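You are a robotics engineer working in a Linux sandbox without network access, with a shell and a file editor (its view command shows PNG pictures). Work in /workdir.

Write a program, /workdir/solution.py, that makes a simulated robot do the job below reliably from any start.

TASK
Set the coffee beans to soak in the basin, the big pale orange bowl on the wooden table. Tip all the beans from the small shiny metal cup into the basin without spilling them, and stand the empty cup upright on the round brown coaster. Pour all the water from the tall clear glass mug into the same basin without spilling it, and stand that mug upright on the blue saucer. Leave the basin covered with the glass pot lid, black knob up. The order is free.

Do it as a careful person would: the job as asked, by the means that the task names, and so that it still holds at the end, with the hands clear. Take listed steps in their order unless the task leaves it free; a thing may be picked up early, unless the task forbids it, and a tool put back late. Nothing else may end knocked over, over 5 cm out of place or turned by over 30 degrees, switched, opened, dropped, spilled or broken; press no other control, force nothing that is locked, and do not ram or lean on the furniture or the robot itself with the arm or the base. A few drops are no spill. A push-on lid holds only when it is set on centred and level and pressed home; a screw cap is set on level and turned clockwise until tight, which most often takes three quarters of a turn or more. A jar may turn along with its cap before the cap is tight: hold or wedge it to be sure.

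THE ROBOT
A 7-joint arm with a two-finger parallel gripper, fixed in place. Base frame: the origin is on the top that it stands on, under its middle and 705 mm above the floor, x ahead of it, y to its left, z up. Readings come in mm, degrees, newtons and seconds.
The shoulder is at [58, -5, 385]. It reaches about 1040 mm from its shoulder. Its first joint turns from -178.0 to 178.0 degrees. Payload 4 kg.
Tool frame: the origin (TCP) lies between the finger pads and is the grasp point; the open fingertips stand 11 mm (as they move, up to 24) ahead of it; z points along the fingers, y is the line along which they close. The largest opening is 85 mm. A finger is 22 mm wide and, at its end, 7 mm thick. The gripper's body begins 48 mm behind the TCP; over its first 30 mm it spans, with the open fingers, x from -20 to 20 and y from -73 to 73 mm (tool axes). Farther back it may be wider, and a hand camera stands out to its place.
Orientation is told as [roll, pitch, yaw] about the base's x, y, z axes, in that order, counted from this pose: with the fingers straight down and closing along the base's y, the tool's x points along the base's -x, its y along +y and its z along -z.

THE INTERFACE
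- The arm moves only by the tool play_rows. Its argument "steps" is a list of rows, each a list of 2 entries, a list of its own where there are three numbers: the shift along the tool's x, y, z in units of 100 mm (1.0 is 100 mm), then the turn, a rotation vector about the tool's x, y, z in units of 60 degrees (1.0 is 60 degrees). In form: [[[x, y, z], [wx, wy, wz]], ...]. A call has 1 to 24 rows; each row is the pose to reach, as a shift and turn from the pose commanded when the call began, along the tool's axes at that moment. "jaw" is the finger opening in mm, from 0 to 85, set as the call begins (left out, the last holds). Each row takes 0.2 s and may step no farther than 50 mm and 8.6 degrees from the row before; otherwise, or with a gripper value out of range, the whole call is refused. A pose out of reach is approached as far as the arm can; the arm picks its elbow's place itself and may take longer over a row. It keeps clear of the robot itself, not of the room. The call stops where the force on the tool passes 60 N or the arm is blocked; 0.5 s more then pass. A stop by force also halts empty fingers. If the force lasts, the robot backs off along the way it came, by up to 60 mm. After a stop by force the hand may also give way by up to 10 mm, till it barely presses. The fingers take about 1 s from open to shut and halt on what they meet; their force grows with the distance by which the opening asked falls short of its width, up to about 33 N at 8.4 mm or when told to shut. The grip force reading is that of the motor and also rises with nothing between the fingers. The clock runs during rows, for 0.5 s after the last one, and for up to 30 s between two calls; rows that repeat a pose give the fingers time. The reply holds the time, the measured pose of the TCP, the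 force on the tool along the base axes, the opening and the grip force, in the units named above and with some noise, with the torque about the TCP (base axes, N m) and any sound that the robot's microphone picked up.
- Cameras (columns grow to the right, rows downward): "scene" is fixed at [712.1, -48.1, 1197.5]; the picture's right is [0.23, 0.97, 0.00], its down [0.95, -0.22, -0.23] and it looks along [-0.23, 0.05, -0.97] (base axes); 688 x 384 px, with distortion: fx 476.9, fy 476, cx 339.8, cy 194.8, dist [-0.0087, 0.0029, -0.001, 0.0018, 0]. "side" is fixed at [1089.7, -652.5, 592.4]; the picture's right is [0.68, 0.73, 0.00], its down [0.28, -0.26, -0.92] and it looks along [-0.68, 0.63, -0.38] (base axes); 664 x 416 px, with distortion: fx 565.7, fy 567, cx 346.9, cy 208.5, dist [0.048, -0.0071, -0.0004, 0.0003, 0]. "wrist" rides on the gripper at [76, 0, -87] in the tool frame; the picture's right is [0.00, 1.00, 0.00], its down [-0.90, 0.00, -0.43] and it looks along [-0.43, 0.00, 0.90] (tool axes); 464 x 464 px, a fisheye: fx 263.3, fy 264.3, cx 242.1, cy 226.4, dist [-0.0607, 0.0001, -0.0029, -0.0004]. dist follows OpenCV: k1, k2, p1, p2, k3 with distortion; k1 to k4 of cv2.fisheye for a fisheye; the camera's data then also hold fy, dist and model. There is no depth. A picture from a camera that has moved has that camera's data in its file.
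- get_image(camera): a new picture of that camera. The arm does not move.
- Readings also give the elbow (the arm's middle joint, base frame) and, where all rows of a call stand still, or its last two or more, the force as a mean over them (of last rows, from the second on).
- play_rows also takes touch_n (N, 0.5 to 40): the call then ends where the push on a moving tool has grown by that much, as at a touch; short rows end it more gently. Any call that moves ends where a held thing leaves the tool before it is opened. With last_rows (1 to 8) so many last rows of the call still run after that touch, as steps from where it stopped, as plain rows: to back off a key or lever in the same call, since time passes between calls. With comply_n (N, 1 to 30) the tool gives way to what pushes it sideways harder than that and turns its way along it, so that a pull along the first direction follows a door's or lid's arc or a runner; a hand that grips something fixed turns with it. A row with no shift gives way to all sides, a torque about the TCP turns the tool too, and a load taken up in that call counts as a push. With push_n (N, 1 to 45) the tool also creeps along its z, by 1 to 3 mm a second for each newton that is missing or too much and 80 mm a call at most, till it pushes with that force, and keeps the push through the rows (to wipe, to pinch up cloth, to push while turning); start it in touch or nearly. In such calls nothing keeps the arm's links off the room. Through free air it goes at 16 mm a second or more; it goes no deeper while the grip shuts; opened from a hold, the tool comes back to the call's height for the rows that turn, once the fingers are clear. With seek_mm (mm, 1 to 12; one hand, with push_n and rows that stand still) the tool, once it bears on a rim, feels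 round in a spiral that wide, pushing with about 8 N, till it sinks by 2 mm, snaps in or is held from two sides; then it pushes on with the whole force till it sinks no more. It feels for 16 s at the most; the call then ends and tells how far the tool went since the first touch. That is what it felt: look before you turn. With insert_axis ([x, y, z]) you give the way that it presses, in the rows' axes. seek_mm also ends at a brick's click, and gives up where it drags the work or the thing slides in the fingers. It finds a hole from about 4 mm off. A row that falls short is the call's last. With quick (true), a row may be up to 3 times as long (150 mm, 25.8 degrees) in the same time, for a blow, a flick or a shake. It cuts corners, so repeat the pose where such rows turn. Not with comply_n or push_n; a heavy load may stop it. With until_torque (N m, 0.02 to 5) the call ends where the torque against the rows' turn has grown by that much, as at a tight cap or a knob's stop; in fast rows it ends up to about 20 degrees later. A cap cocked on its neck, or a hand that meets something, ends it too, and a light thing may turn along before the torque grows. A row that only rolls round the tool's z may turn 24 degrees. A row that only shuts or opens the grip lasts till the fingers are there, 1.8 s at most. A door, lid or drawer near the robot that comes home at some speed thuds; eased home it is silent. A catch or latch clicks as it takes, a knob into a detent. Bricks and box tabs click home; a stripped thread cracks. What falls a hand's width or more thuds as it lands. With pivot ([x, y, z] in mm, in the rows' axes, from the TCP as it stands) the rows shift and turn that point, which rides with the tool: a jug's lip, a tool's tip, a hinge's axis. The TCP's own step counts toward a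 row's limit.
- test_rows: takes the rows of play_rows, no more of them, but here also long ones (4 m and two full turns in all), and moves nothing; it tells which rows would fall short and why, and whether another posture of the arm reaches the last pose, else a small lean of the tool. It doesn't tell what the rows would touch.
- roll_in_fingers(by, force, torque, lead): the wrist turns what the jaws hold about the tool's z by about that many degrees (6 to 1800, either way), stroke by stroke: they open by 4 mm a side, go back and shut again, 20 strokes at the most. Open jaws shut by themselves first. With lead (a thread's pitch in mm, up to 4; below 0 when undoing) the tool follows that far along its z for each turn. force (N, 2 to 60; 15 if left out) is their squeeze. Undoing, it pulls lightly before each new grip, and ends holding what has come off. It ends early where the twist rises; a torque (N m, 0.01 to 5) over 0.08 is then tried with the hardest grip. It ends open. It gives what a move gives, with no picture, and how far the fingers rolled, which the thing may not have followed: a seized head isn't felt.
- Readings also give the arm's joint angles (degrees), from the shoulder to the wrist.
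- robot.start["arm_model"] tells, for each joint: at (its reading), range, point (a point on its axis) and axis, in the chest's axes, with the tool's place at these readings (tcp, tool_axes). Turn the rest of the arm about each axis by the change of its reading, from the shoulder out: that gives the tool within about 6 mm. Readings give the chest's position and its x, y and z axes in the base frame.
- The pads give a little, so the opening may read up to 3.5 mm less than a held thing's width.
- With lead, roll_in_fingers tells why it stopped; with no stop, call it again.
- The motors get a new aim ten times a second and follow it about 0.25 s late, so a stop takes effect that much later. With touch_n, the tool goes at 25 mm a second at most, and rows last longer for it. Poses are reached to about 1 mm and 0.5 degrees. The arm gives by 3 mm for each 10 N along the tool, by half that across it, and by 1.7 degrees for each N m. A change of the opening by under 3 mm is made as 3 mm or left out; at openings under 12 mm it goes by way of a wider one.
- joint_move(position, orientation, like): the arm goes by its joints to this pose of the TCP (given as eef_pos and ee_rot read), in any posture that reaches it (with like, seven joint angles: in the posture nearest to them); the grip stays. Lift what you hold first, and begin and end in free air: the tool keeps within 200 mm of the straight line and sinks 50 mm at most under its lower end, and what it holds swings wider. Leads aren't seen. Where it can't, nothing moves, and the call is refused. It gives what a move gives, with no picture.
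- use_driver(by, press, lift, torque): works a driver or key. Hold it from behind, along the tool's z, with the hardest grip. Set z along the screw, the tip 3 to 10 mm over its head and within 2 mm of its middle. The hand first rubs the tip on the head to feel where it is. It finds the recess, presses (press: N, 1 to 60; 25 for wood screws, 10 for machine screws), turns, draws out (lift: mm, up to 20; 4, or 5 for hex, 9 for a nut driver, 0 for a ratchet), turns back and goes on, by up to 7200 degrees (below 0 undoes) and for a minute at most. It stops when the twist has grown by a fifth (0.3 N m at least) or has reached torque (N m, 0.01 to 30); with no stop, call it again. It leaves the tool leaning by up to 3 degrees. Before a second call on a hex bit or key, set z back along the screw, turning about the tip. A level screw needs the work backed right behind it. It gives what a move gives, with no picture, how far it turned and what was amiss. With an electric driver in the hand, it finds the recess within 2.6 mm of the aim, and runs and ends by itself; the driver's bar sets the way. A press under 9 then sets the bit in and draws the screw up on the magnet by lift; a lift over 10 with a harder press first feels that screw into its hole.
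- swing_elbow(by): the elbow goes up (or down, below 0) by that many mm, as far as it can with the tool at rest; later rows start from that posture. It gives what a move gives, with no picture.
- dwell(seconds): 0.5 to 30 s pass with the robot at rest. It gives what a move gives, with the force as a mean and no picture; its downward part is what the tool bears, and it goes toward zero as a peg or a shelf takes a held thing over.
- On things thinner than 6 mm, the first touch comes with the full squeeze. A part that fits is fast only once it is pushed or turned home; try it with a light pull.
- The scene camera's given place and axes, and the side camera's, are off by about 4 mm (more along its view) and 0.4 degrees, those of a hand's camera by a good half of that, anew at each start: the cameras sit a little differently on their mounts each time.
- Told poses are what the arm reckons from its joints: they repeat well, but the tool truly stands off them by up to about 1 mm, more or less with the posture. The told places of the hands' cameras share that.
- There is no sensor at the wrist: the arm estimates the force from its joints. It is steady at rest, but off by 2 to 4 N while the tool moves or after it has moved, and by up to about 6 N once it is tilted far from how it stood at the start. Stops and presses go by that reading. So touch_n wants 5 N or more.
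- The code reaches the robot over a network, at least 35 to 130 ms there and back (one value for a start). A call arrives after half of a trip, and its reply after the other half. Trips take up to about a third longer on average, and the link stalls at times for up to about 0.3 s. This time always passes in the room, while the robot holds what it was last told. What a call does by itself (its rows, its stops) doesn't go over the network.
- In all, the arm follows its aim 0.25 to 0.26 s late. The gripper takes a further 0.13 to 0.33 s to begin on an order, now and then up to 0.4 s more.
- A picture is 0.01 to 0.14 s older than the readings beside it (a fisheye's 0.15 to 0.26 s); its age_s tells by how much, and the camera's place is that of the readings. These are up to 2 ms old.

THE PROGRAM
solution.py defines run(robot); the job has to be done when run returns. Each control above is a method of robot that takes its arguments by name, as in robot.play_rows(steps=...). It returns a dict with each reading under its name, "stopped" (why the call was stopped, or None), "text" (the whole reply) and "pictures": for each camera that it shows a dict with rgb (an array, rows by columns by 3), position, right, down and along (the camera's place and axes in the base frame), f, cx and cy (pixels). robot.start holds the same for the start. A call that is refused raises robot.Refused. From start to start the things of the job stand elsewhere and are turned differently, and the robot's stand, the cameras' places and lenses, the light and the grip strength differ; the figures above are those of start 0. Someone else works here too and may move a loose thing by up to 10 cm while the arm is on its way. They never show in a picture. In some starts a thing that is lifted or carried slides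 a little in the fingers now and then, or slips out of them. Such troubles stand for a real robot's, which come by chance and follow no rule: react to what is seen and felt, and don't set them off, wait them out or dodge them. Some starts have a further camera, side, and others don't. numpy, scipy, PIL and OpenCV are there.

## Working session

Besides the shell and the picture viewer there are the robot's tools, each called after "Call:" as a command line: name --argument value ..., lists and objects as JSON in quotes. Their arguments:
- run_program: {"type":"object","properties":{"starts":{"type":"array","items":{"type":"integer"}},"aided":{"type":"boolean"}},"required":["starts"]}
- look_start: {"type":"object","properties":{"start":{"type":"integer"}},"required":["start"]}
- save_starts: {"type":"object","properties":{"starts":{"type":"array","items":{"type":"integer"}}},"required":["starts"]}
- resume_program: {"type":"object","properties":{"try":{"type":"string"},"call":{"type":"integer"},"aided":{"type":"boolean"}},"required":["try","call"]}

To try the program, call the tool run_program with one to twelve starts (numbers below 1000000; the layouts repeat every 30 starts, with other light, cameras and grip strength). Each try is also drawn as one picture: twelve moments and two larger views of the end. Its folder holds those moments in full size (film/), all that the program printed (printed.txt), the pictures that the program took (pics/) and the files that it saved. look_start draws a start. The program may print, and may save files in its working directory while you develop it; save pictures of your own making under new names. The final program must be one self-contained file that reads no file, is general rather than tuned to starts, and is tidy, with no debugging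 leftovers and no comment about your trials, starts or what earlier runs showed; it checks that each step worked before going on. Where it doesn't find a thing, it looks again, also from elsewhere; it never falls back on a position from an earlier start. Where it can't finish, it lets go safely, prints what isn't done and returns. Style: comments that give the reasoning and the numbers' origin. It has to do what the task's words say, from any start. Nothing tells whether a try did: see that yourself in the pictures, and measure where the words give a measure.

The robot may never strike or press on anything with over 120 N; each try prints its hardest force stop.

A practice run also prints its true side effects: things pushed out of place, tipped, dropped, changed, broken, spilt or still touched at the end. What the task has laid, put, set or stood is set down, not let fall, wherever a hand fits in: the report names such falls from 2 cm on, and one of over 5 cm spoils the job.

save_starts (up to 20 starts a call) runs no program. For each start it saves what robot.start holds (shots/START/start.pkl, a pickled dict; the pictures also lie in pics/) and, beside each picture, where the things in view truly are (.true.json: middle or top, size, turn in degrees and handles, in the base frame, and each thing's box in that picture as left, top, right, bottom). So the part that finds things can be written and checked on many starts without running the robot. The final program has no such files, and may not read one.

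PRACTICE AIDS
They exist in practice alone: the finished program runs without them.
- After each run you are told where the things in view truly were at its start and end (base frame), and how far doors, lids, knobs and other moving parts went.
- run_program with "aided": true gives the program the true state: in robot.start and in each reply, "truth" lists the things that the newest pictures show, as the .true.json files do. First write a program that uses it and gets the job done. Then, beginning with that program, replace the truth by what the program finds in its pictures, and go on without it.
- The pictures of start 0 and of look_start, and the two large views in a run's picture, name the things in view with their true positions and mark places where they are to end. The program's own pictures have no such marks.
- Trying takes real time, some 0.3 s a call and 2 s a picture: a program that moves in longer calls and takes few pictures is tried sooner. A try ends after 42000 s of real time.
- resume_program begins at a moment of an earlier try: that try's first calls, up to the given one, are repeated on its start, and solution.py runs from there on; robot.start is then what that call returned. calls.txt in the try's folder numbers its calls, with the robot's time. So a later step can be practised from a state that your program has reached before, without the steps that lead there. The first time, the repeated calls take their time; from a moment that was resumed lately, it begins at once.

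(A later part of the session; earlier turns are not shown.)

View /workdir/v/t_a.png

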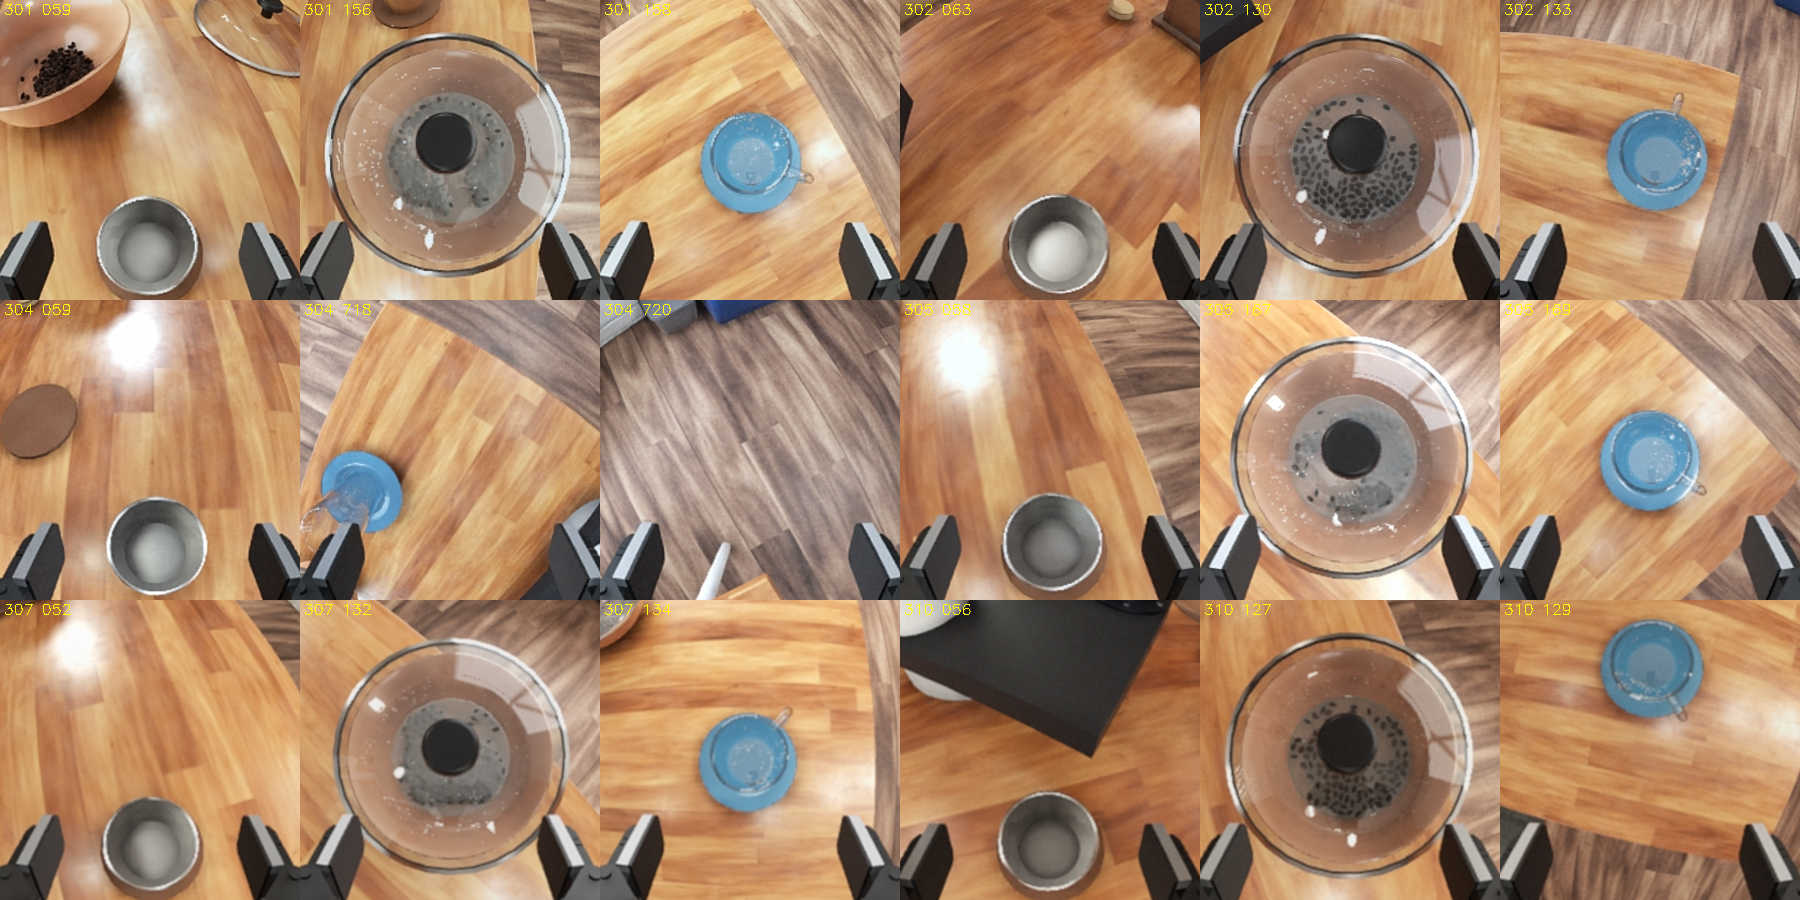

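View /workdir/v/t_b.png

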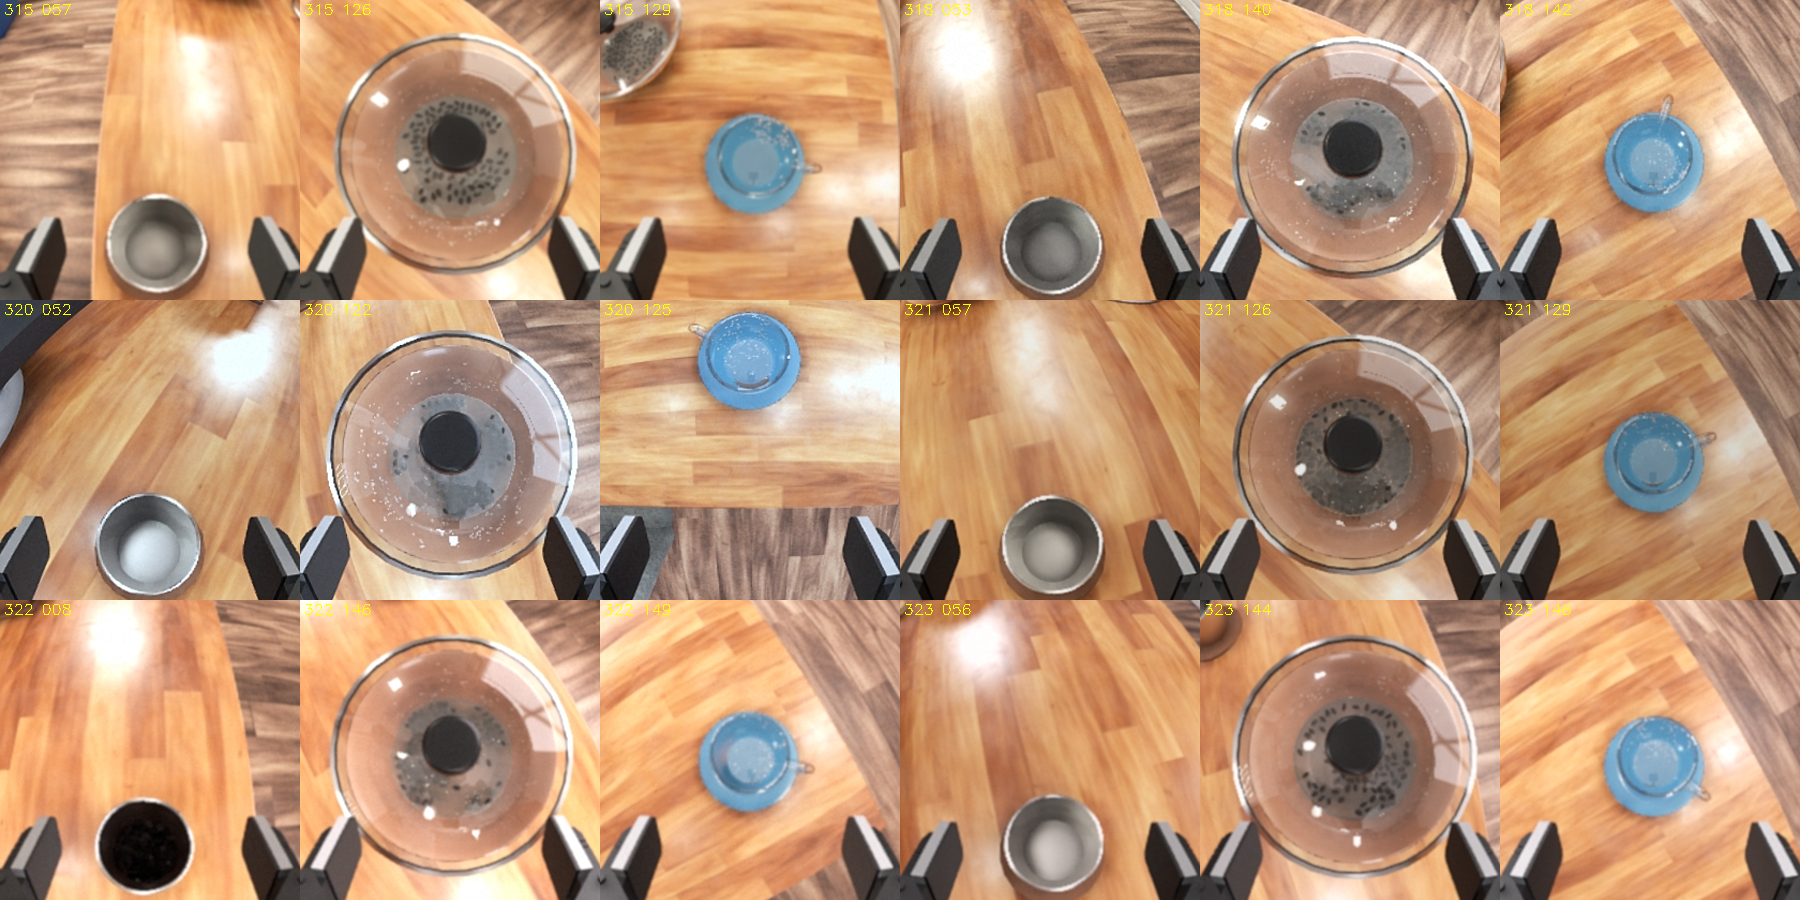

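```bash
cd /workdir && cat src/10_geometry.py src/20_planner.py
```

```text
"""Set coffee beans to soak: empty the cup and the mug into the basin, stand them on the coaster
and the saucer, and cover the basin with the lid.

The scene camera tells roughly where the six things are, and the wrist camera measures each one
again just before it matters. Grasp, pour and set-down are chosen together on a model of the arm,
as a vessel cannot change hands half way. Every step is checked by sight, opening or force; one
that fails raises a Setback, on which the arm gets clear, looks afresh and goes on from there.
"""
import itertools
from dataclasses import dataclass, replace

import cv2
import numpy as np
from scipy import ndimage, optimize
from scipy.spatial.transform import Rotation

# ----------------------------------------------------------------------------------------------
# Geometry. Lengths are in mm and angles in degrees, in the base frame; the table top is z = 0.
# ----------------------------------------------------------------------------------------------

UP = np.array([0.0, 0.0, 1.0])
FINGERS_DOWN = np.diag([-1.0, 1.0, -1.0])  # tool axes at ee_rot = [0, 0, 0]

# Outer radius and height of each thing, measured from pictures. The mug is without its handle.
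SIZE = {"basin": (94, 86), "cup": (31.5, 70), "coaster": (48, 6),
        "mug": (39, 150), "saucer": (75, 16), "lid": (107, 56)}
HANDLE_REACH, HANDLE_TOP = 78, 130  # the mug's handle: from the mug's axis, and over its foot
FALLEN_AXIS = 30  # height of the cup's axis when it lies on its side
# Where each thing is to end, and how high its foot stands there. The mug stands in the saucer's
# well, and the domed lid's edge hangs a little below the basin's rim.
TARGET = {"cup": "coaster", "mug": "saucer", "lid": "basin"}
SEAT = {"coaster": 6, "saucer": 5, "basin": 86}


def wrap(angle):
    return (np.asarray(angle, float) + 180) % 360 - 180


def heading(angle):
    """Level unit vector(s) at this azimuth."""
    a = np.radians(angle)
    return np.stack([np.cos(a), np.sin(a), np.zeros_like(a)], -1)


def azimuth(v):
    v = np.asarray(v, float)
    return np.degrees(np.arctan2(v[..., 1], v[..., 0]))


def turn(axis, angle):
    """Rotation matrices about unit axes; both arguments broadcast."""
    v = np.asarray(axis, float) * np.radians(angle)[..., None]
    return Rotation.from_rotvec(v.reshape(-1, 3)).as_matrix().reshape(v.shape + (3,))


def rotvec(R):
    return Rotation.from_matrix(R.reshape(-1, 3, 3)).as_rotvec().reshape(R.shape[:-1])


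def apply(R, v):
    return (R @ np.asarray(v, float)[..., None])[..., 0]


def at_height(xy, z):
    return np.array([xy[0], xy[1], z], float)


def distance(a, b):
    """Level distance between places."""
    return np.linalg.norm(np.asarray(a)[..., :2] - np.asarray(b)[..., :2], axis=-1)


def hand_axes(az, dip):
    """Tool axes with the fingers pointing along azimuth az, dip below level, camera on top."""
    level = np.array([[0.0, 0, 1], [0, -1, 0], [1, 0, 0]])
    return turn(UP, az) @ turn([0, 1, 0], dip) @ level


def bearing(R):
    """The azimuth of hand_axes, read from the line along which the fingers close."""
    return azimuth(R[..., 1]) + 90


class Path:
    """Tool poses p[..., step, 3] and R[..., step, 3, 3]; leading axes hold alternatives."""

    def __init__(self, p, R):
        p, R = np.asarray(p, float), np.asarray(R, float)
        shape = np.broadcast_shapes(p.shape[:-1], R.shape[:-2], (1,))
        self.p, self.R = np.broadcast_to(p, shape + (3,)), np.broadcast_to(R, shape + (3, 3))

    def __len__(self):
        return self.p.shape[-2]

    def __add__(self, other):
        lead = np.broadcast_shapes(self.p.shape[:-2], other.p.shape[:-2])
        p = [np.broadcast_to(a.p, lead + a.p.shape[-2:]) for a in (self, other)]
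        R = [np.broadcast_to(a.R, lead + a.R.shape[-3:]) for a in (self, other)]
        return Path(np.concatenate(p, -2), np.concatenate(R, -3))

    def __getitem__(self, steps):
        return Path(self.p[..., steps, :], self.R[..., steps, :, :])

    def pick(self, index):
        return Path(self.p[index], self.R[index])

    def at(self, s):
        """Poses at the fractional steps s."""
        i = np.clip(np.floor(s).astype(int), 0, len(self) - 2)
        a, b, f = self[i], self[i + 1], (s - i)[:, None]
        w = rotvec(b.R @ a.R.swapaxes(-1, -2)) * f
        return Path(a.p + (b.p - a.p) * f, turn(w, np.degrees(1)) @ a.R)

    def split(self, parts):
        return self.at(np.linspace(0, len(self) - 1, parts * (len(self) - 1) + 1))

    def extent(self):
        """Length and turn of each step."""
        w = rotvec(self[1:].R @ self[:-1].R.swapaxes(-1, -2))
        return (np.linalg.norm(np.diff(self.p, axis=-2), axis=-1),
                np.degrees(np.linalg.norm(w, axis=-1)))


# ----------------------------------------------------------------------------------------------
# The arm's kinematics, to foresee which grasps and pours it can follow to their end.
# ----------------------------------------------------------------------------------------------

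class Kinematics:
    def __init__(self, start):
        model = start["arm_model"]
        chest, axes = np.array(start["chest position"]), np.array(start["chest axes"])
        self.zero, self.limits = np.array(model["at"]), np.array(model["range"], float)
        self.points = chest + np.array(model["point"]) @ axes
        self.axes = np.array(model["axis"]) @ axes
        self.axes /= np.linalg.norm(self.axes, axis=1, keepdims=True)
        self.tcp = chest + np.array(model["tcp"]) @ axes
        self.tool = Rotation.from_matrix((np.array(model["tool_axes"]) @ axes).T).as_matrix()
        self.shoulder = at_height(self.points[0], self.points[1, 2])
        chain = np.array([self.points[1], self.points[3], self.points[5], self.tcp])
        self.upper, self.fore, self.hand = np.linalg.norm(np.diff(chain, axis=0), axis=1)

    def forward(self, q):
        """TCP, tool axes, and each joint's point and axis, for joint angles q[n, 7]."""
        R, t = np.tile(np.eye(3), (len(q), 1, 1)), np.zeros((len(q), 3))
        points, axes = np.empty((2, len(q), 7, 3))
        change = np.radians(q - self.zero)[..., None, None]
        for i in range(7):
            points[:, i], axes[:, i] = R @ self.points[i] + t, R @ self.axes[i]
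            K = np.cross(np.eye(3), self.axes[i])
            R = R @ (np.eye(3) + np.sin(change[:, i]) * K + (1 - np.cos(change[:, i])) * (K @ K))
            t = points[:, i] - R @ self.points[i]
        return R @ self.tcp + t, R @ self.tool, points, axes

    def step(self, q, p, R):
        """One least-squares step toward the poses, which is close to how the arm itself moves.

        Also gives the pose error before the step (a radian counts as 300 mm) and the joint
        motion that a unit of tool motion costs, which soars near a singular posture.
        """
        tcp, tool, points, axes = self.forward(q)
        Jt = np.concatenate([np.cross(axes, tcp[:, None] - points) / 300, axes], -1)
        error = np.concatenate([(p - tcp) / 300, rotvec(R @ tool.swapaxes(1, 2))], -1)
        G = np.linalg.inv(Jt.swapaxes(1, 2) @ Jt + 4e-4 * np.eye(6))
        q = q + np.clip(np.degrees(apply(Jt, apply(G, error))), -40, 40)
        return (np.clip(q, *self.limits.T), 300 * np.linalg.norm(error, axis=1),
                np.sqrt(np.trace(G, axis1=1, axis2=2)))

    def postures(self, p, R):
        """Elbow-up joint angles for poses p[n], R[n], and the index of the pose of each.

        The closed form for a spherical shoulder and wrist gives three leans of the elbow and
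        both bends of the wrist; a few steps then take up the small offsets between the links.
        """
        combos = list(itertools.product(range(len(p)), (-35, 0, 35), (1, -1)))
        index, lean, bend = np.array(combos).T
        p, R, y = p[index], R[index], [0, 1, 0]
        u = p - self.hand * R[:, :, 2] - self.shoulder
        d = np.linalg.norm(u, axis=1)
        u /= d[:, None]

        def corner(a, b, opposite):
            return np.degrees(np.arccos(np.clip((a**2 + b**2 - opposite**2) / (2 * a * b), -1, 1)))

        def zyz(M, sign):
            return (azimuth(M[:, :2, 2] * sign), azimuth(M[:, 2, :2] * sign * [-1, 1]),
                    np.ravel(sign) * np.degrees(np.arccos(np.clip(M[:, 2, 2], -1, 1))))

        q4 = 180 - corner(self.upper, self.fore, d)
        rise = np.degrees(np.arccos(u[:, 2])) - corner(self.upper, d, self.fore)
        upper = turn(u, lean) @ turn(UP, azimuth(u)) @ turn(y, rise)
        q1, q3, q2 = zyz(upper, np.where(rise < 0, -1, 1)[:, None])
        q5, q7, q6 = zyz((upper @ turn(y, q4)).swapaxes(1, 2) @ R @ turn(UP, 180), bend[:, None])
        q = np.clip(np.stack([q1, q2, -q3, q4, -q5, q6, -q7], 1), *self.limits.T)
        for _ in range(6):
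            q, error, _ = self.step(q, p, R)
        return q[error < 1], index[error < 1]


# ----------------------------------------------------------------------------------------------
# Planning: many grasps, pours and set-downs are followed through with the kinematics, and the
# one that stays farthest from joint ends, singular postures and obstacles is taken.
# ----------------------------------------------------------------------------------------------

# Balls (x, y, z, radius; tool frame) that cover the open hand, measured from side pictures:
# fingers, linkage, palm, the box under it, the camera, the white module on top, the wrist.
HAND = np.array([(0, s * y, z, r) for s in (1, -1) for y, z, r in
                 ((48, 4, 14), (55, -25, 18), (55, -52, 23), (55, -78, 23))]
                + [(0, 0, -72, 30), (-34, 0, -102, 31), (82, 0, -97, 23), (54, 27, -150, 31),
                   (54, -27, -150, 31), (0, 0, -270, 50), (0, 0, -310, 65)]
                + [(0, 0, z, 42) for z in (-120, -155, -190, -230)], float)
CAMERA = np.array([76.0, 0, -87])  # the wrist camera in the tool frame
LINK_RADIUS = 55
# The robot's own stand, measured from pictures: its plate, the camera pole and the arm's column.
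PLATE_MIDDLE, PLATE_HALF, PLATE_TOP = np.array([22, 43]), np.array([112, 175]), 105
POSTS = [(-50, 165, 32, 1200), (60, 0, 55, 440)]
# Ground farther than this from every known thing may hold other things, up to about this high.
KNOWN_GROUND, CLUTTER_TOP = 170, 240
CEILING = 1000  # the scene camera hangs over the table from about 1100 up
AZIMUTHS = np.arange(-180, 180, 15.0)
LIFT = 30  # this far over its seat a thing is free of it
CARRY = SIZE["basin"][1] + 35  # a carried thing's foot passes at least this high
LIFTING_REACH = 840  # at about 880, arm and full mug together take all the shoulder's torque


@dataclass
class Grip:
    """How an upright thing is held: fingers dipping by `dip`, the TCP `height` over its foot."""
    name: str
    dip: float
    height: float
    handle: float = None  # azimuth of the handle, from the direction of the fingers
    ahead: float = 0.0  # how far the TCP lies beyond the thing's axis

    def tool(self, foot, axes):
        """Tool poses for poses of the thing, whose x axis runs along the fingers."""
        return Path(foot + apply(axes, [self.ahead, 0, self.height]), axes @ hand_axes(0, self.dip))

    def upright(self, place, az, rise=0):
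        return self.tool(place + rise * UP, turn(UP, np.asarray(az)[..., None]))

    def in_tool(self, points):
        """Points given from the thing's foot, in the tool frame."""
        return (np.asarray(points) - [self.ahead, 0, self.height]) @ hand_axes(0, self.dip)

    def after_slide(self, shift, swivel):
        """The grip once the rim has shifted (tool frame) and the thing swivelled in the pads."""
        top, dip = SIZE[self.name][1], self.dip + swivel
        if self.name == "cup":  # any flatter, the hand would meet the table before the cup does
            dip = max(dip, 22)
        x, _, z = hand_axes(0, dip) @ (self.in_tool(top * UP) + shift)
        return replace(self, dip=dip, ahead=-x, height=top - z)

    def balls(self):
        """Balls that cover the held thing's outline, in the tool frame."""
        radius, top = SIZE[self.name]
        points = [(radius - 8) * heading(a) + [0, 0, z] for a in range(0, 360, 30)
                  for z in np.linspace(8, top - 8, 1 + top // 35)]
        if self.handle is not None:
            points += [(HANDLE_REACH - 8) * heading(self.handle) + [0, 0, z]
                       for z in (45, 70, 95, HANDLE_TOP - 8)]
        return np.column_stack([self.in_tool(points), np.full(len(points), 10.0)])


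# The vessels are held from the side near their centres of mass, so that they don't swivel when
# tipped. The cup's grips dip enough to keep the wrist off the table, the mug's little enough to
# keep the palm off the glass. The lid is held by its knob, with the fingertips just off its dome.
GRIPS = {"cup": [Grip("cup", 25, 42), Grip("cup", 35, 42)],
         "mug": [Grip("mug", 18, 76), Grip("mug", 18, 92)],
         "lid": [Grip("lid", 90, 56), Grip("lid", 65, 57)]}
RIM_GRIPS = [Grip("mug", 25, 143), Grip("mug", 40, 142)]  # over the handle, to turn the mug by
# Nothing leaves either vessel before a tilt of 60 degrees. Beans have left the cup by 110 degrees
# and water the mug by 100; 20 more make sure.
EMPTY_TILT = {"cup": 110, "mug": 100}
POUR_SIDES = {"cup": range(-60, 61, 30), "mug": range(-90, 91, 30)}  # from the fingers' direction


def place_balls(balls, p, R):
    return p[..., None, :] + balls[:, :3] @ R.swapaxes(-1, -2)


def gap_to_post(points, x, y, radius, top):
    beside = np.hypot(points[..., 0] - x, points[..., 1] - y) - radius
    above = points[..., 2] - top
    return np.where((beside > 0) & (above > 0), np.hypot(beside, above), np.maximum(beside, above))


def shortfall(value, enough):
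    """A cost of 0 where the value is enough, growing to 1 as it falls to zero."""
    return np.maximum(1 - value / enough, 0) ** 2


def cheapest(options, keep):
    return sorted(options, key=lambda option: option[0])[:keep]


class Planner:
    def __init__(self, kinematics, where):
        self.kin = kinematics
        self.where = where  # name -> the middle of each thing's foot, kept up by the caller

    def seat(self, target):
        return at_height(self.where[target], SEAT[target])

    def free_ground(self, name):
        """Free places for a thing: its own, then some toward the others, and so on the table."""
        home, middle = self.where[name], np.mean(list(self.where.values()), 0)
        places = [home] + [at_height(home + f * (middle - home), 0) for f in np.linspace(0.2, 1, 5)]
        return [place for place in places if place[2] > 0 or all(
            distance(place, self.where[other]) > SIZE[name][0] + SIZE[other][0]
            for other in self.where if other != name)]

    def posts(self, ignore):
        """The things as upright cylinders; the lid as its flat glass and its knob."""
        found = []
        for name, (x, y, foot) in self.where.items():
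            if name not in ignore:
                shapes = {"lid": [(SIZE["lid"][0], 28), (20, SIZE["lid"][1])],
                          "mug": [SIZE["mug"], (HANDLE_REACH, HANDLE_TOP)]}.get(name, [SIZE[name]])
                found += [(x, y, radius, foot + top) for radius, top in shapes]
        return found

    def clearance(self, points, radii, ignore):
        """Least gap between the balls and the things on the table or the robot's stand."""
        outside = np.abs(points[..., :2] - PLATE_MIDDLE) - PLATE_HALF
        outside = np.concatenate([outside, points[..., 2:] - PLATE_TOP], -1)
        gap = np.linalg.norm(np.maximum(outside, 0), axis=-1)
        for post in POSTS + self.posts(ignore):
            gap = np.minimum(gap, gap_to_post(points, *post))
        return (gap - radii).min(-1)

    def posture_cost(self, q, ignore=(), load=None):
        """Cost of the postures q[n, 7]; infinite where one is at a joint's end or too near."""
        tcp, tool, joints, _ = self.kin.forward(q)
        hand = place_balls(HAND, tcp, tool)
        fore = joints[:, 5:6] + (joints[:, 3:4] - joints[:, 5:6]) * np.linspace(0.2, 1, 5)[:, None]
        upper = joints[:, 3:4] + (joints[:, 1:2] - joints[:, 3:4]) * np.c_[[0.2, 0.4]]
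        balls = np.concatenate([hand, fore, upper], 1)
        radii = np.concatenate([HAND[:, 3], np.full(7, LINK_RADIUS)])
        gap = np.minimum(self.clearance(balls, radii, ignore), (balls[..., 2] - radii).min(1) + 10)
        gap = np.minimum(gap, CEILING - (balls[..., 2] + radii).max(1))
        if load is not None:
            gap = np.minimum(gap, self.clearance(place_balls(load, tcp, tool), load[:, 3], ignore))
        known = np.array([place[:2] for place in self.where.values()] + [PLATE_MIDDLE])
        astray = distance(balls[:, :, None], known).min(-1) + radii
        depth = np.minimum(astray - KNOWN_GROUND, CLUTTER_TOP - (balls[..., 2] - radii)).max(1)
        margin = np.minimum(q - self.kin.limits[:, 0], self.kin.limits[:, 1] - q).min(1)
        cost = (4 * shortfall(gap, 40) + 4 * shortfall(margin, 25)
                + (np.maximum(depth, 0) / 100) ** 2 + shortfall(joints[:, 3, 2] - 250, 250) * 4)
        return np.where((gap < 4) | (margin < 3), np.inf, cost)

    def follow(self, q, path, ignore=(), load=None):
        """Follow path[n] from the postures q[n]: the postures at the end and the worst cost."""
        lead = np.broadcast_shapes(q.shape[:-1], path.p.shape[:-2], (1,))
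        q, cost = np.broadcast_to(q, lead + (7,)).copy(), np.zeros(lead)
        p = np.broadcast_to(path.p, lead + path.p.shape[-2:])
        R = np.broadcast_to(path.R, lead + path.R.shape[-3:])
        for i in range(len(path)):
            live = np.flatnonzero(np.isfinite(cost))
            if not len(live):
                break
            now = q[live]
            for _ in range(3):
                now, error, effort = self.kin.step(now, p[live, i], R[live, i])
            here = self.posture_cost(now, ignore, load) + (effort / 8) ** 2
            q[live], cost[live] = now, np.maximum(cost[live], np.where(error > 3, np.inf, here))
        return q, cost

    # -- paths ---------------------------------------------------------------------------------

    def swing(self, start, end, steps=12):
        """Paths between poses that differ by a turn about the vertical, round the column."""
        f = np.linspace(0, 1, steps + 1)
        a, b = start.p - self.kin.shoulder, end.p - self.kin.shoulder
        sweep = wrap(azimuth(b) - azimuth(a))
        reach = np.hypot(a[..., 0], a[..., 1]) * (1 - f) + np.hypot(b[..., 0], b[..., 1]) * f
        height = a[..., 2] * (1 - f) + b[..., 2] * f
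        p = reach[..., None] * heading(azimuth(a) + sweep * f) + height[..., None] * UP
        yaw = sweep + wrap(bearing(end.R) - bearing(start.R) - sweep)
        return Path(self.kin.shoulder + p, turn(UP, yaw * f) @ start.R)

    def carry(self, grip, start, end):
        """From the pose `start` straight up, where the thing is upright, round, and down to `end`.

        The foot clears by 35 mm the basin and whatever stands within a hand's length of the way.
        """
        way = self.swing(start, end).p.reshape(-1, 3)
        foot = max([CARRY] + [top + 35 for x, y, radius, top in self.posts([grip.name])
                              if distance(way, (x, y)).min() < radius + 150])
        a, b = (Path(np.maximum(e.p, [-np.inf, -np.inf, foot + grip.height]),
                     hand_axes(bearing(e.R), grip.dip)) for e in (start, end))
        return (start + a).split(2)[:-1] + self.swing(a, b) + (b + end).split(2)[1:]

    def lift(self, grip, place, az):
        """Two poses: just off the table and drawn in to where the arm can raise it, and lifted."""
        inward = at_height(self.kin.shoulder - place, 0)
        near = place + inward * max(1 - LIFTING_REACH / np.linalg.norm(inward), 0) * (place[2] == 0)
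        return grip.upright(near, az, 4) + grip.upright(near, az, LIFT)

    @staticmethod
    def approach(grip, place, az):
        """Four poses: looking down on the thing, drawn back, 85 mm short of it, and round it."""
        grasp, top = grip.upright(place, az), place[2] + SIZE[grip.name][1]
        ready = Path(grasp.p - 85 * grasp.R[..., 2], grasp.R)
        # From a dip of 45 degrees on, the camera sees straight down past the palm. The view is
        # from 20 mm short of the axis and 180 mm over the top, with the fingers 50 mm above it.
        az = np.asarray(az)[..., None]
        axes = hand_axes(az, max(grip.dip, 45))
        view = Path(at_height(place, top + 180) - 20 * heading(az) - apply(axes, CAMERA), axes)
        back = Path(np.maximum(ready.p, [-np.inf, -np.inf, top + 45]),
                    hand_axes(az, max(grip.dip, 35)))
        return view + back + ready + grasp

    def tipping(self, grip, az, side):
        """Tip the vessel toward `side` of the fingers' direction az, with its lip over the basin.

        The lip stays 25 mm short of the basin's middle, as what leaves it flies on a little, and
        at each tilt it is as low as keeps vessel and hand 14 mm clear of the rim. Gives a pose
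        for every 10 degrees, and the lip's mean height from 70 degrees on, where pouring begins.
        """
        radius, top = SIZE[grip.name]
        tilts = np.arange(0, EMPTY_TILT[grip.name] + 21, 10.0)
        axes = turn(heading(side + 90), tilts)
        feet = -25 * heading(side) - apply(axes, radius * heading(side) + top * UP)
        local = grip.tool(feet, axes)
        balls = np.vstack([HAND, grip.balls()])
        points, room = place_balls(balls, local.p, local.R), balls[:, 3] + 14
        beside = np.maximum(np.hypot(points[..., 0], points[..., 1]) - SIZE["basin"][0], 0)
        over_rim = SIZE["basin"][1] + np.sqrt(np.maximum(room**2 - beside**2, 0))
        lip = (np.where(beside < room, over_rim, room + 15) - points[..., 2]).max(1)
        yaw = turn(UP, np.asarray(az)[..., None])
        feet = self.where["basin"] + apply(yaw, feet + lip[:, None] * UP)
        return grip.tool(feet, yaw @ axes), lip[tilts >= 70].mean()

    # -- choices, each as a list of tuples that begin with their cost, cheapest first ------------

    def overviews(self, place, q):
        """Postures with the camera 430 mm over a place and the hand over all: (cost, posture).

        At a low dip the fingers hide more of the ground; at the end of its reach the arm has to
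        look from short of the place.
        """
        az, dip, short = np.array(list(itertools.product(AZIMUTHS[::2], (45, 65, 85), (20, 100)))).T
        axes = hand_axes(az, dip)
        cameras = at_height(place, 430) - short[:, None] * heading(az)
        postures, index = self.kin.postures(cameras - apply(axes, CAMERA), axes)
        if not len(postures):
            return []
        cost = self.posture_cost(postures) + np.abs(postures - q).max(1) / 100
        cost += (shortfall(dip - 45, 20) / 2 + short / 40)[index]
        return cheapest([(c, posture) for c, posture in zip(cost, postures) if np.isfinite(c)], 4)

    def lookouts(self, grip, q, start, target):
        """Poses near `start` that show the target past the held thing: (cost, pose).

        The camera sees freely along a line 6 degrees above the fingers' direction. To point that
        line downward, a vessel is pitched, though well short of spilling.
        """
        pitches = (0,) if grip.name == "lid" else (30, 45)
        options = np.array(list(itertools.product(range(-60, 61, 30), pitches, (30, 110))), float)
        axes = hand_axes(bearing(start.R[0]) + options[:, 0], grip.dip + options[:, 1])
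        cameras = start.p[0] + options[:, 2:] * UP + apply(axes, CAMERA)
        sight = apply(axes @ turn([0, 1, 0], -6), UP)
        spot = at_height(self.where[target], SIZE[target][1])
        cameras = spot + sight * (cameras[:, 2:] - spot[2]) / sight[:, 2:]
        poses = Path((cameras - apply(axes, CAMERA))[:, None], axes[:, None])
        way = (start + poses).split(5)
        cost = self.follow(q, way[1:], [grip.name], grip.balls())[1]
        cost += sum(part.sum(1) for part in way.extent()) / 200
        return cheapest([(cost[i], poses.pick(i)) for i in np.flatnonzero(np.isfinite(cost))], 2)

    def grasps(self, grips, azimuths):
        """Ways to reach and lift: (cost, grip, azimuth, first posture, last posture)."""
        found = []
        for grip in grips:
            place = self.where[grip.name]
            path = self.approach(grip, place, azimuths) + self.lift(grip, place, azimuths)
            first, index = self.kin.postures(path.p[:, 0], path.R[:, 0])
            if len(first):
                last, cost = self.follow(first, path.split(2).pick(index), [grip.name])
                found += [(cost[i], grip, azimuths[index[i]], first[i], last[i])
                          for i in np.flatnonzero(np.isfinite(cost))]
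        return cheapest(found, None)

    def pours(self, grip, q, start):
        """Ways to carry from the pose `start` and pour: (cost, azimuth, side, posture there)."""
        found = []
        for side in POUR_SIDES[grip.name]:
            if grip.handle is not None and abs(wrap(side - grip.handle)) < 60:
                continue  # the handle would hang under the stream
            tips, lip = self.tipping(grip, AZIMUTHS, side)
            wrists = tips.p - self.kin.hand * tips.R[..., 2] - self.kin.shoulder
            reach = np.linalg.norm(wrists, axis=-1).max(1)
            k = np.flatnonzero(reach < self.kin.upper + self.kin.fore)
            if not len(k):
                continue
            way = self.carry(grip, start, tips[:1].pick(k))
            over, cost = self.follow(q, way[1:], [grip.name], grip.balls())
            cost += self.follow(over, tips.pick(k), [grip.name, "basin"], grip.balls())[1]
            cost += (lip - 100) / 40  # the longer the fall, the more splash
            cost += max(abs(side) - 60, 0) / 30  # tipped sideways, the camera looks past the basin
            cost += way.extent()[1].sum(1) / 300  # less turning on the way is calmer
            found += [(cost[i], AZIMUTHS[k[i]], side, over[i])
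                      for i in np.flatnonzero(np.isfinite(cost))]
        return cheapest(found, 6)

    def set_downs(self, grip, q, start, seat, ignore):
        """Ways to carry from the pose `start` to a seat, set down and leave: (cost, azimuth)."""
        way = self.carry(grip, start, grip.upright(seat, AZIMUTHS, LIFT))
        over, cost = self.follow(q, way[1:], ignore, grip.balls())
        cost += self.follow(over, self.approach(grip, seat, AZIMUTHS)[::-1].split(2), ignore)[1]
        cost += way.extent()[1].sum(1) / 300
        return cheapest([(c, az) for c, az in zip(cost, AZIMUTHS) if np.isfinite(c)], 6)

    def errands(self, name, pour, handle=None):
        """Grasps that go on to a pour, if asked, and a set-down: (cost, grip, azimuth, posture).

        The mug's handle has to point away from the hand: within 55 degrees it stays beyond the
        fingertips, and up to 80 they enter its opening, which is 65 mm high.
        """
        azimuths = AZIMUTHS if handle is None else handle + np.arange(-80, 81, 10.0)
        options = []
        for cost, grip, az, first, lifted in self.grasps(GRIPS[name], azimuths):
            if handle is not None:
                grip = replace(grip, handle=float(wrap(handle - az)))
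                cost += max(abs(grip.handle) - 55, 0) / 20 + (grip.height - 76) / 40
            if cost < 5 or handle is None:  # rather than take the mug awkwardly, it is turned first
                options.append((cost, grip, az, first, lifted))
        found, target = [], TARGET[name]
        for cost, grip, az, first, lifted in cheapest(options, 60):
            if len(found) >= 16:
                break
            start = self.lift(grip, self.where[name], az)[-1:]
            stages = [(0, lifted, start)] if not pour else [
                (more, over, self.tipping(grip, az_over, side)[0][:1])
                for more, az_over, side, over in self.pours(grip, lifted, start)[:1]]
            for more, q, pose in stages:
                for last, _ in self.set_downs(grip, q, pose, self.seat(target), [name, target])[:1]:
                    found.append((cost + more + last, grip, az, first))
        return cheapest(found, 4)

    def twists(self, handle):
        """Ways to turn the mug on the spot so it can be taken: (cost, grip, az, posture, turn)."""
        place, found = self.where["mug"], []
        wanted = np.array([(c, az) for c, _, az, _, _ in self.grasps(GRIPS["mug"], AZIMUTHS)])
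        if not len(wanted):
            return []
        # From 55 to 115 degrees off the fingers' direction, the handle would lie under a finger.
        offsets = np.r_[np.arange(-50, 51, 10.0), np.arange(120, 241, 10.0)]
        turns = np.r_[np.arange(-120, -10, 10.0), np.arange(20, 121, 10.0)]
        off = np.abs(wrap(handle + turns[:, None] - wanted[:, 1]))
        left = (wanted[:, 0] + np.maximum(off - 50, 0) / 12).min(1) + np.abs(turns) / 100
        for cost, grip, az, first, lifted in self.grasps(RIM_GRIPS, handle - offsets)[:24]:
            grip = replace(grip, handle=float(wrap(handle - az)))
            way = grip.tool(place + 3 * UP, turn(UP, az + np.outer(turns, np.linspace(0, 1, 9))))
            q, more = self.follow(lifted, way, ["mug"], grip.balls())
            leave = self.approach(grip, place, az + turns)[::-1]
            total = cost + np.maximum(more, self.follow(q, leave, ["mug"])[1]) + left
            if np.isfinite(total.min()):
                found.append((total.min(), grip, az, first, turns[total.argmin()]))
        return cheapest(found, 4)
```

```bash
cd /workdir && cat src/30_arm.py src/40_vision.py
```

```text
# ----------------------------------------------------------------------------------------------
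# Moving the arm.
# ----------------------------------------------------------------------------------------------

class Setback(Exception):
    """A step did not work; the job looks afresh and tries it again."""


class Arm:
    ROW_TIME, MOST_ROWS = 0.2, 24

    def __init__(self, robot, planner):
        self.robot, self.planner, self.kin = robot, planner, planner.kin
        self.note(robot.start)

    def note(self, reply):
        self.reply = reply
        self.p, self.q = np.array(reply["eef_pos"], float), np.array(reply["joint angles"], float)
        roll_pitch_yaw = Rotation.from_euler("xyz", reply["ee_rot"], degrees=True)
        self.R = roll_pitch_yaw.as_matrix() @ FINGERS_DOWN
        self.gap = reply["finger_gap"]
        return reply["stopped"]

    @property
    def here(self):
        return Path(self.p, self.R)

    def shifted(self, by):
        return Path(self.p + by, self.R)

    def rows(self, path):
        """Poses as rows: shifts in units of 100 mm and turns in units of 60 degrees."""
        shifts = (path.p - self.p) @ self.R / 100
        turns = np.degrees(rotvec(self.R.T @ path.R)) / 60
        return np.stack([shifts, turns], 1).tolist()

    def move(self, path, speed=170, spin=30, **options):
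        """Go through the poses at up to `speed` mm/s and `spin` deg/s; tells why it stopped, if so.

        The arm rests between two calls, so each call eases in and out over two rows.
        """
        path = self.here + path
        length, angle = path.extent()
        clock = np.r_[0, np.cumsum(np.maximum(length / speed, angle / spin) + 1e-6)] / self.ROW_TIME
        calls = int(np.ceil(clock[-1] / (self.MOST_ROWS - 2)))
        count = int(np.ceil(clock[-1] / calls)) + 2
        pace = np.minimum(np.minimum(np.arange(count), np.arange(count)[::-1]) + 1, 3)
        for call in range(calls):
            times = (call + np.cumsum(pace) / pace.sum()) * clock[-1] / calls
            part = path.at(np.interp(times, clock, np.arange(len(path))))
            stopped = self.note(self.robot.play_rows(steps=self.rows(part), **options))
            if stopped:
                return stopped
        return None

    def go(self, path, **options):
        """A move that has to arrive."""
        stopped = self.move(path, **options)
        length, angle = (self.here + path[-1:]).extent()
        if stopped or length[0] > 8 or angle[0] > 4:
            raise Setback(f"a move fell short ({stopped or 'out of reach'})")

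    def can_follow(self, path):
        """Ask the arm whether it could go through these poses, thinned out to one call's rows."""
        steps = np.unique(np.linspace(0, len(path) - 1, self.MOST_ROWS).round().astype(int))
        try:
            reply = self.robot.test_rows(steps=self.rows(path[steps]))
        except self.robot.Refused:
            return False
        return "every row is in reach" in reply["text"]

    def jaw(self, opening):
        """Set the fingers; seven rows at rest cover their delay and about 1 s of travel."""
        rest = [[[0, 0, 0], [0, 0, 0]]] * 7
        self.note(self.robot.play_rows(steps=rest, jaw=opening))
        return self.gap

    def rise(self, height):
        if self.p[2] < height - 10:
            self.move(self.shifted((height - self.p[2]) * UP), speed=120)

    def rest(self, seconds):
        self.note(self.robot.dwell(seconds=seconds))

    def travel(self, goal):
        """Take the empty hand to the posture `goal` by the joints; tells whether there is a way.

        The routes weighed rise at either end or not, and pass half way with the shoulder and the
        elbow as they come or set to hold the hand higher.
        """
        def lifted(q):
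            p, R = self.kin.forward(q[None])[:2]
            p = p + max(380 - p[0, 2], 0) * UP
            for _ in range(6):
                q = self.kin.step(q.reshape(1, 7), p, R)[0][0]
            return q

        routes = []
        for a, b in itertools.product((self.q, lifted(self.q)), (goal, lifted(goal))):
            half = (a + b) / 2
            middles = [half - [0, back, 0, bend, 0, 0, 0]
                       for back in (12, 25, 40) for bend in (-25, 0, 25)]
            middles += [np.r_[half[0], 10, 0, 85, half[4:]]]
            routes += [[self.q, a, *middle, b, goal] for middle in [[]] + [[m] for m in middles]]

        def cost(corners):
            legs = [(u, v) for u, v in zip(corners, corners[1:]) if np.abs(v - u).max() > 1]
            q = np.vstack([goal] + [np.linspace(u, v, 16)[1:] for u, v in legs])
            heights = self.kin.forward(q)[0][:, 2]
            sag = max(min(self.p[2], heights[0], 280) - heights.min(), 0)
            return (self.planner.posture_cost(q).max() + sag / 10
                    + sum(0.2 + np.abs(v - u).max() / 200 for u, v in legs))

        costs = [cost(route) for route in routes]
        if not np.isfinite(min(costs)):
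            return False
        route = routes[int(np.argmin(costs))]
        for u, v in zip(route, route[1:]):
            self.joint_leg(u, v)
        return True

    def joint_leg(self, start, goal):
        """joint_move allows a bow of 200 mm and a sag of 50, so wide swings are halved."""
        if np.abs(goal - start).max() < 1:
            return
        tcp, tool = self.kin.forward(np.linspace(start, goal, 12))[:2]
        bow = np.linalg.norm(tcp - np.linspace(tcp[0], tcp[-1], 12), axis=1).max()
        if bow < 130 and tcp[:, 2].min() > min(tcp[0, 2], tcp[-1, 2]) - 30:
            angles = Rotation.from_matrix(tool[-1] @ FINGERS_DOWN).as_euler("xyz", degrees=True)
            try:
                stopped = self.note(self.robot.joint_move(
                    position=tcp[-1].tolist(), orientation=angles.tolist(), like=goal.tolist()))
            except self.robot.Refused as refusal:
                if np.abs(goal - start).max() < 40:
                    raise Setback(f"the arm refused a move ({refusal})")
            else:
                if stopped:
                    raise Setback(f"a move fell short ({stopped})")
                return
        self.joint_leg(start, (start + goal) / 2)
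        self.joint_leg((start + goal) / 2, goal)


# ----------------------------------------------------------------------------------------------
# Seeing. Everything in the job is round and of known size, so a picture is redrawn as a map of a
# level plane, where a thing's outline at that height is a true circle, and searched for circles.
# ----------------------------------------------------------------------------------------------

def ball_points(balls):
    """Points on the surfaces of balls (x, y, z, radius): array[ball, point, 3]."""
    ways = np.array([w for w in itertools.product((-1, 0, 1), repeat=3) if any(w)], float)
    ways /= np.linalg.norm(ways, axis=1, keepdims=True)
    balls = np.asarray(balls, float)
    return balls[:, None, :3] + balls[:, None, 3:] * ways


def box_points(x, y, z):
    return np.array(list(itertools.product(*(np.linspace(*span, 5) for span in (x, y, z)))))


def cylinder_points(xy, radius, heights):
    return np.vstack([at_height(xy, z) + radius * heading(np.arange(0, 360, 10)) for z in heights])


def gripper_parts(gap):
    """Convex parts of the gripper as the wrist camera sees it, as points in the tool frame."""
    half = gap / 2
    ahead = 13 * np.sqrt(max(1 - (gap / 85) ** 2, 0))  # closing fingers also move forward
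    parts = [box_points((-20, 20), (-24, 24), (-100, -59))]
    pad = box_points((-12, 12), (half - 1, half + 12), (-28 + ahead, 14 + ahead))
    knuckle = box_points((-19, 19), (half - 1, half + 28), (-52 + ahead, -37 + ahead))
    root = box_points((-19, 19), (6, 70), (-95, -84))
    for mirror in ([1, 1, 1], [1, -1, 1]):
        parts += [pad * mirror, np.vstack([knuckle, root]) * mirror]
    return parts


def logarithm(rgb):
    """In logarithms, brightness and colour cast are mere offsets; 25 tames the dark's noise."""
    return np.log(rgb.astype(np.float32) + 25)


def edges(log, faint):
    """Direction of the edge at each pixel as a doubled angle, in full from `faint` on.

    Doubling makes light and dark edges alike, as a glass rim is both by turns.
    """
    smooth = cv2.GaussianBlur(log, (0, 0), 0.7)
    gx, gy = (cv2.Sobel(smooth, -1, *order) / 8 for order in ((1, 0), (0, 1)))
    # Differences in hue count double: wood grain is mostly one of brightness.
    gx, gy = (2 * g - g.mean(-1, keepdims=True) for g in (gx, gy))
    xx, yy, xy = (cv2.GaussianBlur((a * b).mean(-1), (0, 0), 0.7)
                  for a, b in ((gx, gx), (gy, gy), (gx, gy)))
    power = xx + yy + faint**2
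    return (xx - yy) / power, 2 * xy / power


class Picture:
    def __init__(self, data, shift=(0, 0, 0)):
        self.rgb, self.lens = np.ascontiguousarray(data["rgb"], np.uint8), data
        self.position = np.array(data["position"], float) + shift
        self.axes = np.array([data["right"], data["down"], data["along"]], float)
        self.fisheye = data.get("model") == "fisheye"
        self.clear = np.ones(self.rgb.shape[:2], np.uint8)  # 0 where something hides the table
        if self.fisheye:  # its corners are black beyond about 250 pixels from the middle
            v, u = np.indices(self.clear.shape)
            self.clear[np.hypot(u - data["cx"], v - data["cy"]) > 0.95 * data["f"]] = 0

    def project(self, points):
        """Pixels of points in the base frame; far outside the picture if behind the camera."""
        q = (np.asarray(points, float) - self.position) @ self.axes.T
        lens, d = self.lens, np.r_[self.lens.get("dist", []), np.zeros(5)]
        if self.fisheye:
            r = np.hypot(q[..., 0], q[..., 1]) + 1e-9
            theta = np.minimum(np.arctan2(r, q[..., 2]), 1.3)
            t = theta**2
            scale = theta * (1 + t * (d[0] + t * (d[1] + t * (d[2] + t * d[3])))) / r
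            x, y = q[..., 0] * scale, q[..., 1] * scale
        else:
            x, y = (q[..., i] / np.maximum(q[..., 2], 1) for i in (0, 1))
            r2 = np.minimum(x * x + y * y, 3)
            scale = 1 + r2 * (d[0] + r2 * (d[1] + r2 * d[4]))
            tx, ty = np.clip(x, -2, 2), np.clip(y, -2, 2)
            x = x * scale + 2 * d[2] * tx * ty + d[3] * (r2 + 2 * tx * tx)
            y = y * scale + 2 * d[3] * tx * ty + d[2] * (r2 + 2 * ty * ty)
        pixels = [lens["f"] * x + lens["cx"], lens.get("fy", lens["f"]) * y + lens["cy"]]
        return np.clip(np.stack(pixels, -1), -2e4, 2e4).astype(np.float32)

    def hide(self, parts):
        """Leave out what these convex parts, each given by points, cover in the picture."""
        for points in parts:
            hull = cv2.convexHull(self.project(points).round().astype(np.int32))
            cv2.fillConvexPoly(self.clear, hull, 0)

    def sample(self, points):
        """Colours at an array[rows, columns, 3] of points, and whether each is in clear view."""
        uv = self.project(points)
        colours = cv2.remap(self.rgb, uv, None, cv2.INTER_CUBIC, borderMode=cv2.BORDER_REPLICATE)
        return colours, cv2.remap(self.clear, uv, None, cv2.INTER_NEAREST) > 0

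    def grain(self, point):
        """Size of a pixel at this point, in mm."""
        return np.linalg.norm(point - self.position) / self.lens["f"]


class Map:
    """A square of the level plane at height z, with `cell` mm to a pixel."""

    def __init__(self, picture, middle, half, z, cell):
        n = int(np.ceil(half / cell))
        self.cell, self.origin = cell, np.asarray(middle[:2], float) - n * cell
        y, x = np.indices((2 * n + 1, 2 * n + 1)) * cell
        self.xy = self.origin + np.stack([x, y], -1)
        rgb, clear = picture.sample(np.dstack([self.xy, np.full(x.shape, z)]))
        self.clear = ndimage.binary_erosion(clear, iterations=2).astype(np.float32)
        self.log = logarithm(rgb)
        red, green, blue = np.moveaxis(self.log, -1, 0)
        self.light, self.blue = self.log.mean(-1), blue - red
        self.green = green - (red + blue) / 2

    def read(self, values, xy):
        pixels = ((xy - self.origin) / self.cell).astype(np.float32)
        return cv2.remap(values, pixels, None, cv2.INTER_LINEAR)

    def correlate(self, values, kernel):
        return cv2.filter2D(values * self.clear, -1, kernel.astype(np.float32),
                            borderType=cv2.BORDER_CONSTANT)

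    def polar(self, radius):
        n = int(radius / self.cell) + 4
        y, x = (np.indices((2 * n + 1, 2 * n + 1)) - n) * self.cell
        return np.hypot(x, y), np.arctan2(y, x)

    def mean(self, values, inner, outer):
        """Mean of the values over a band round each pixel."""
        r, _ = self.polar(outer)
        band = (r >= inner) & (r <= outer)
        return self.correlate(values, band) / np.maximum(self.correlate(np.float32(1), band), 1)

    def circle(self, radius, width, faint=0.015):
        """How well a circle round each pixel runs along edges (up to 1), and how much is in view.

        Straight grain adds as much as it takes away round a circle, so bare wood scores about 0.
        """
        r, angle = self.polar(radius + 2 * width)
        ring = np.exp(-0.5 * ((r - radius) / max(width, 0.6 * self.cell)) ** 2)
        ring /= ring.sum()
        c, s = edges(self.log, faint)
        seen = self.correlate(np.float32(1), ring)
        total = (self.correlate(c, ring * np.cos(2 * angle))
                 + self.correlate(s, ring * np.sin(2 * angle)))
        return total / np.maximum(seen, 0.5), seen

    def oblong(self, length, width, angles):
        """For each angle, how well an oblong with stripes along it fits round each pixel."""
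        r, direction = self.polar(np.hypot(length, width) / 2 + 4)
        c, s = edges(self.log, 0.015)
        scores = []
        for a in np.radians(angles):
            u, v = np.abs(r * np.cos(direction - a)), np.abs(r * np.sin(direction - a))
            across = c * np.float32(np.cos(2 * a)) + s * np.float32(np.sin(2 * a))
            ends = np.exp(-0.5 * ((u - length / 2) / 2) ** 2) * (v < width / 2 - 6)
            sides = np.exp(-0.5 * ((v - width / 2) / 2) ** 2) * (u < length / 2 - 4)
            inside = (u < length / 2 - 4) & (v < width / 2)
            fits = [self.correlate(sign * across, part / part.sum())
                    for sign, part in ((1, ends), (-1, sides), (-1, inside))]
            scores.append(np.cbrt(np.maximum(fits, 0).prod(0)))
        return np.array(scores)

    def peaks(self, score, count, apart=40):
        """The highest peaks as (score, xy), each placed between pixels by a parabola."""
        score, found = score.copy(), []
        for _ in range(count):
            row, col = np.unravel_index(score[1:-1, 1:-1].argmax(), np.subtract(score.shape, 2))
            patch = score[row:row + 3, col:col + 3]
            shift = [np.clip((c - a) / max(4 * b - 2 * a - 2 * c, 1e-9), -0.5, 0.5)
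                     for a, b, c in (patch[1], patch[:, 1])]
            xy = self.xy[row + 1, col + 1] + self.cell * np.array(shift)
            found.append((float(patch[1, 1]), xy))
            score[np.linalg.norm(self.xy - xy, axis=-1) < apart] = -1
        return found
```

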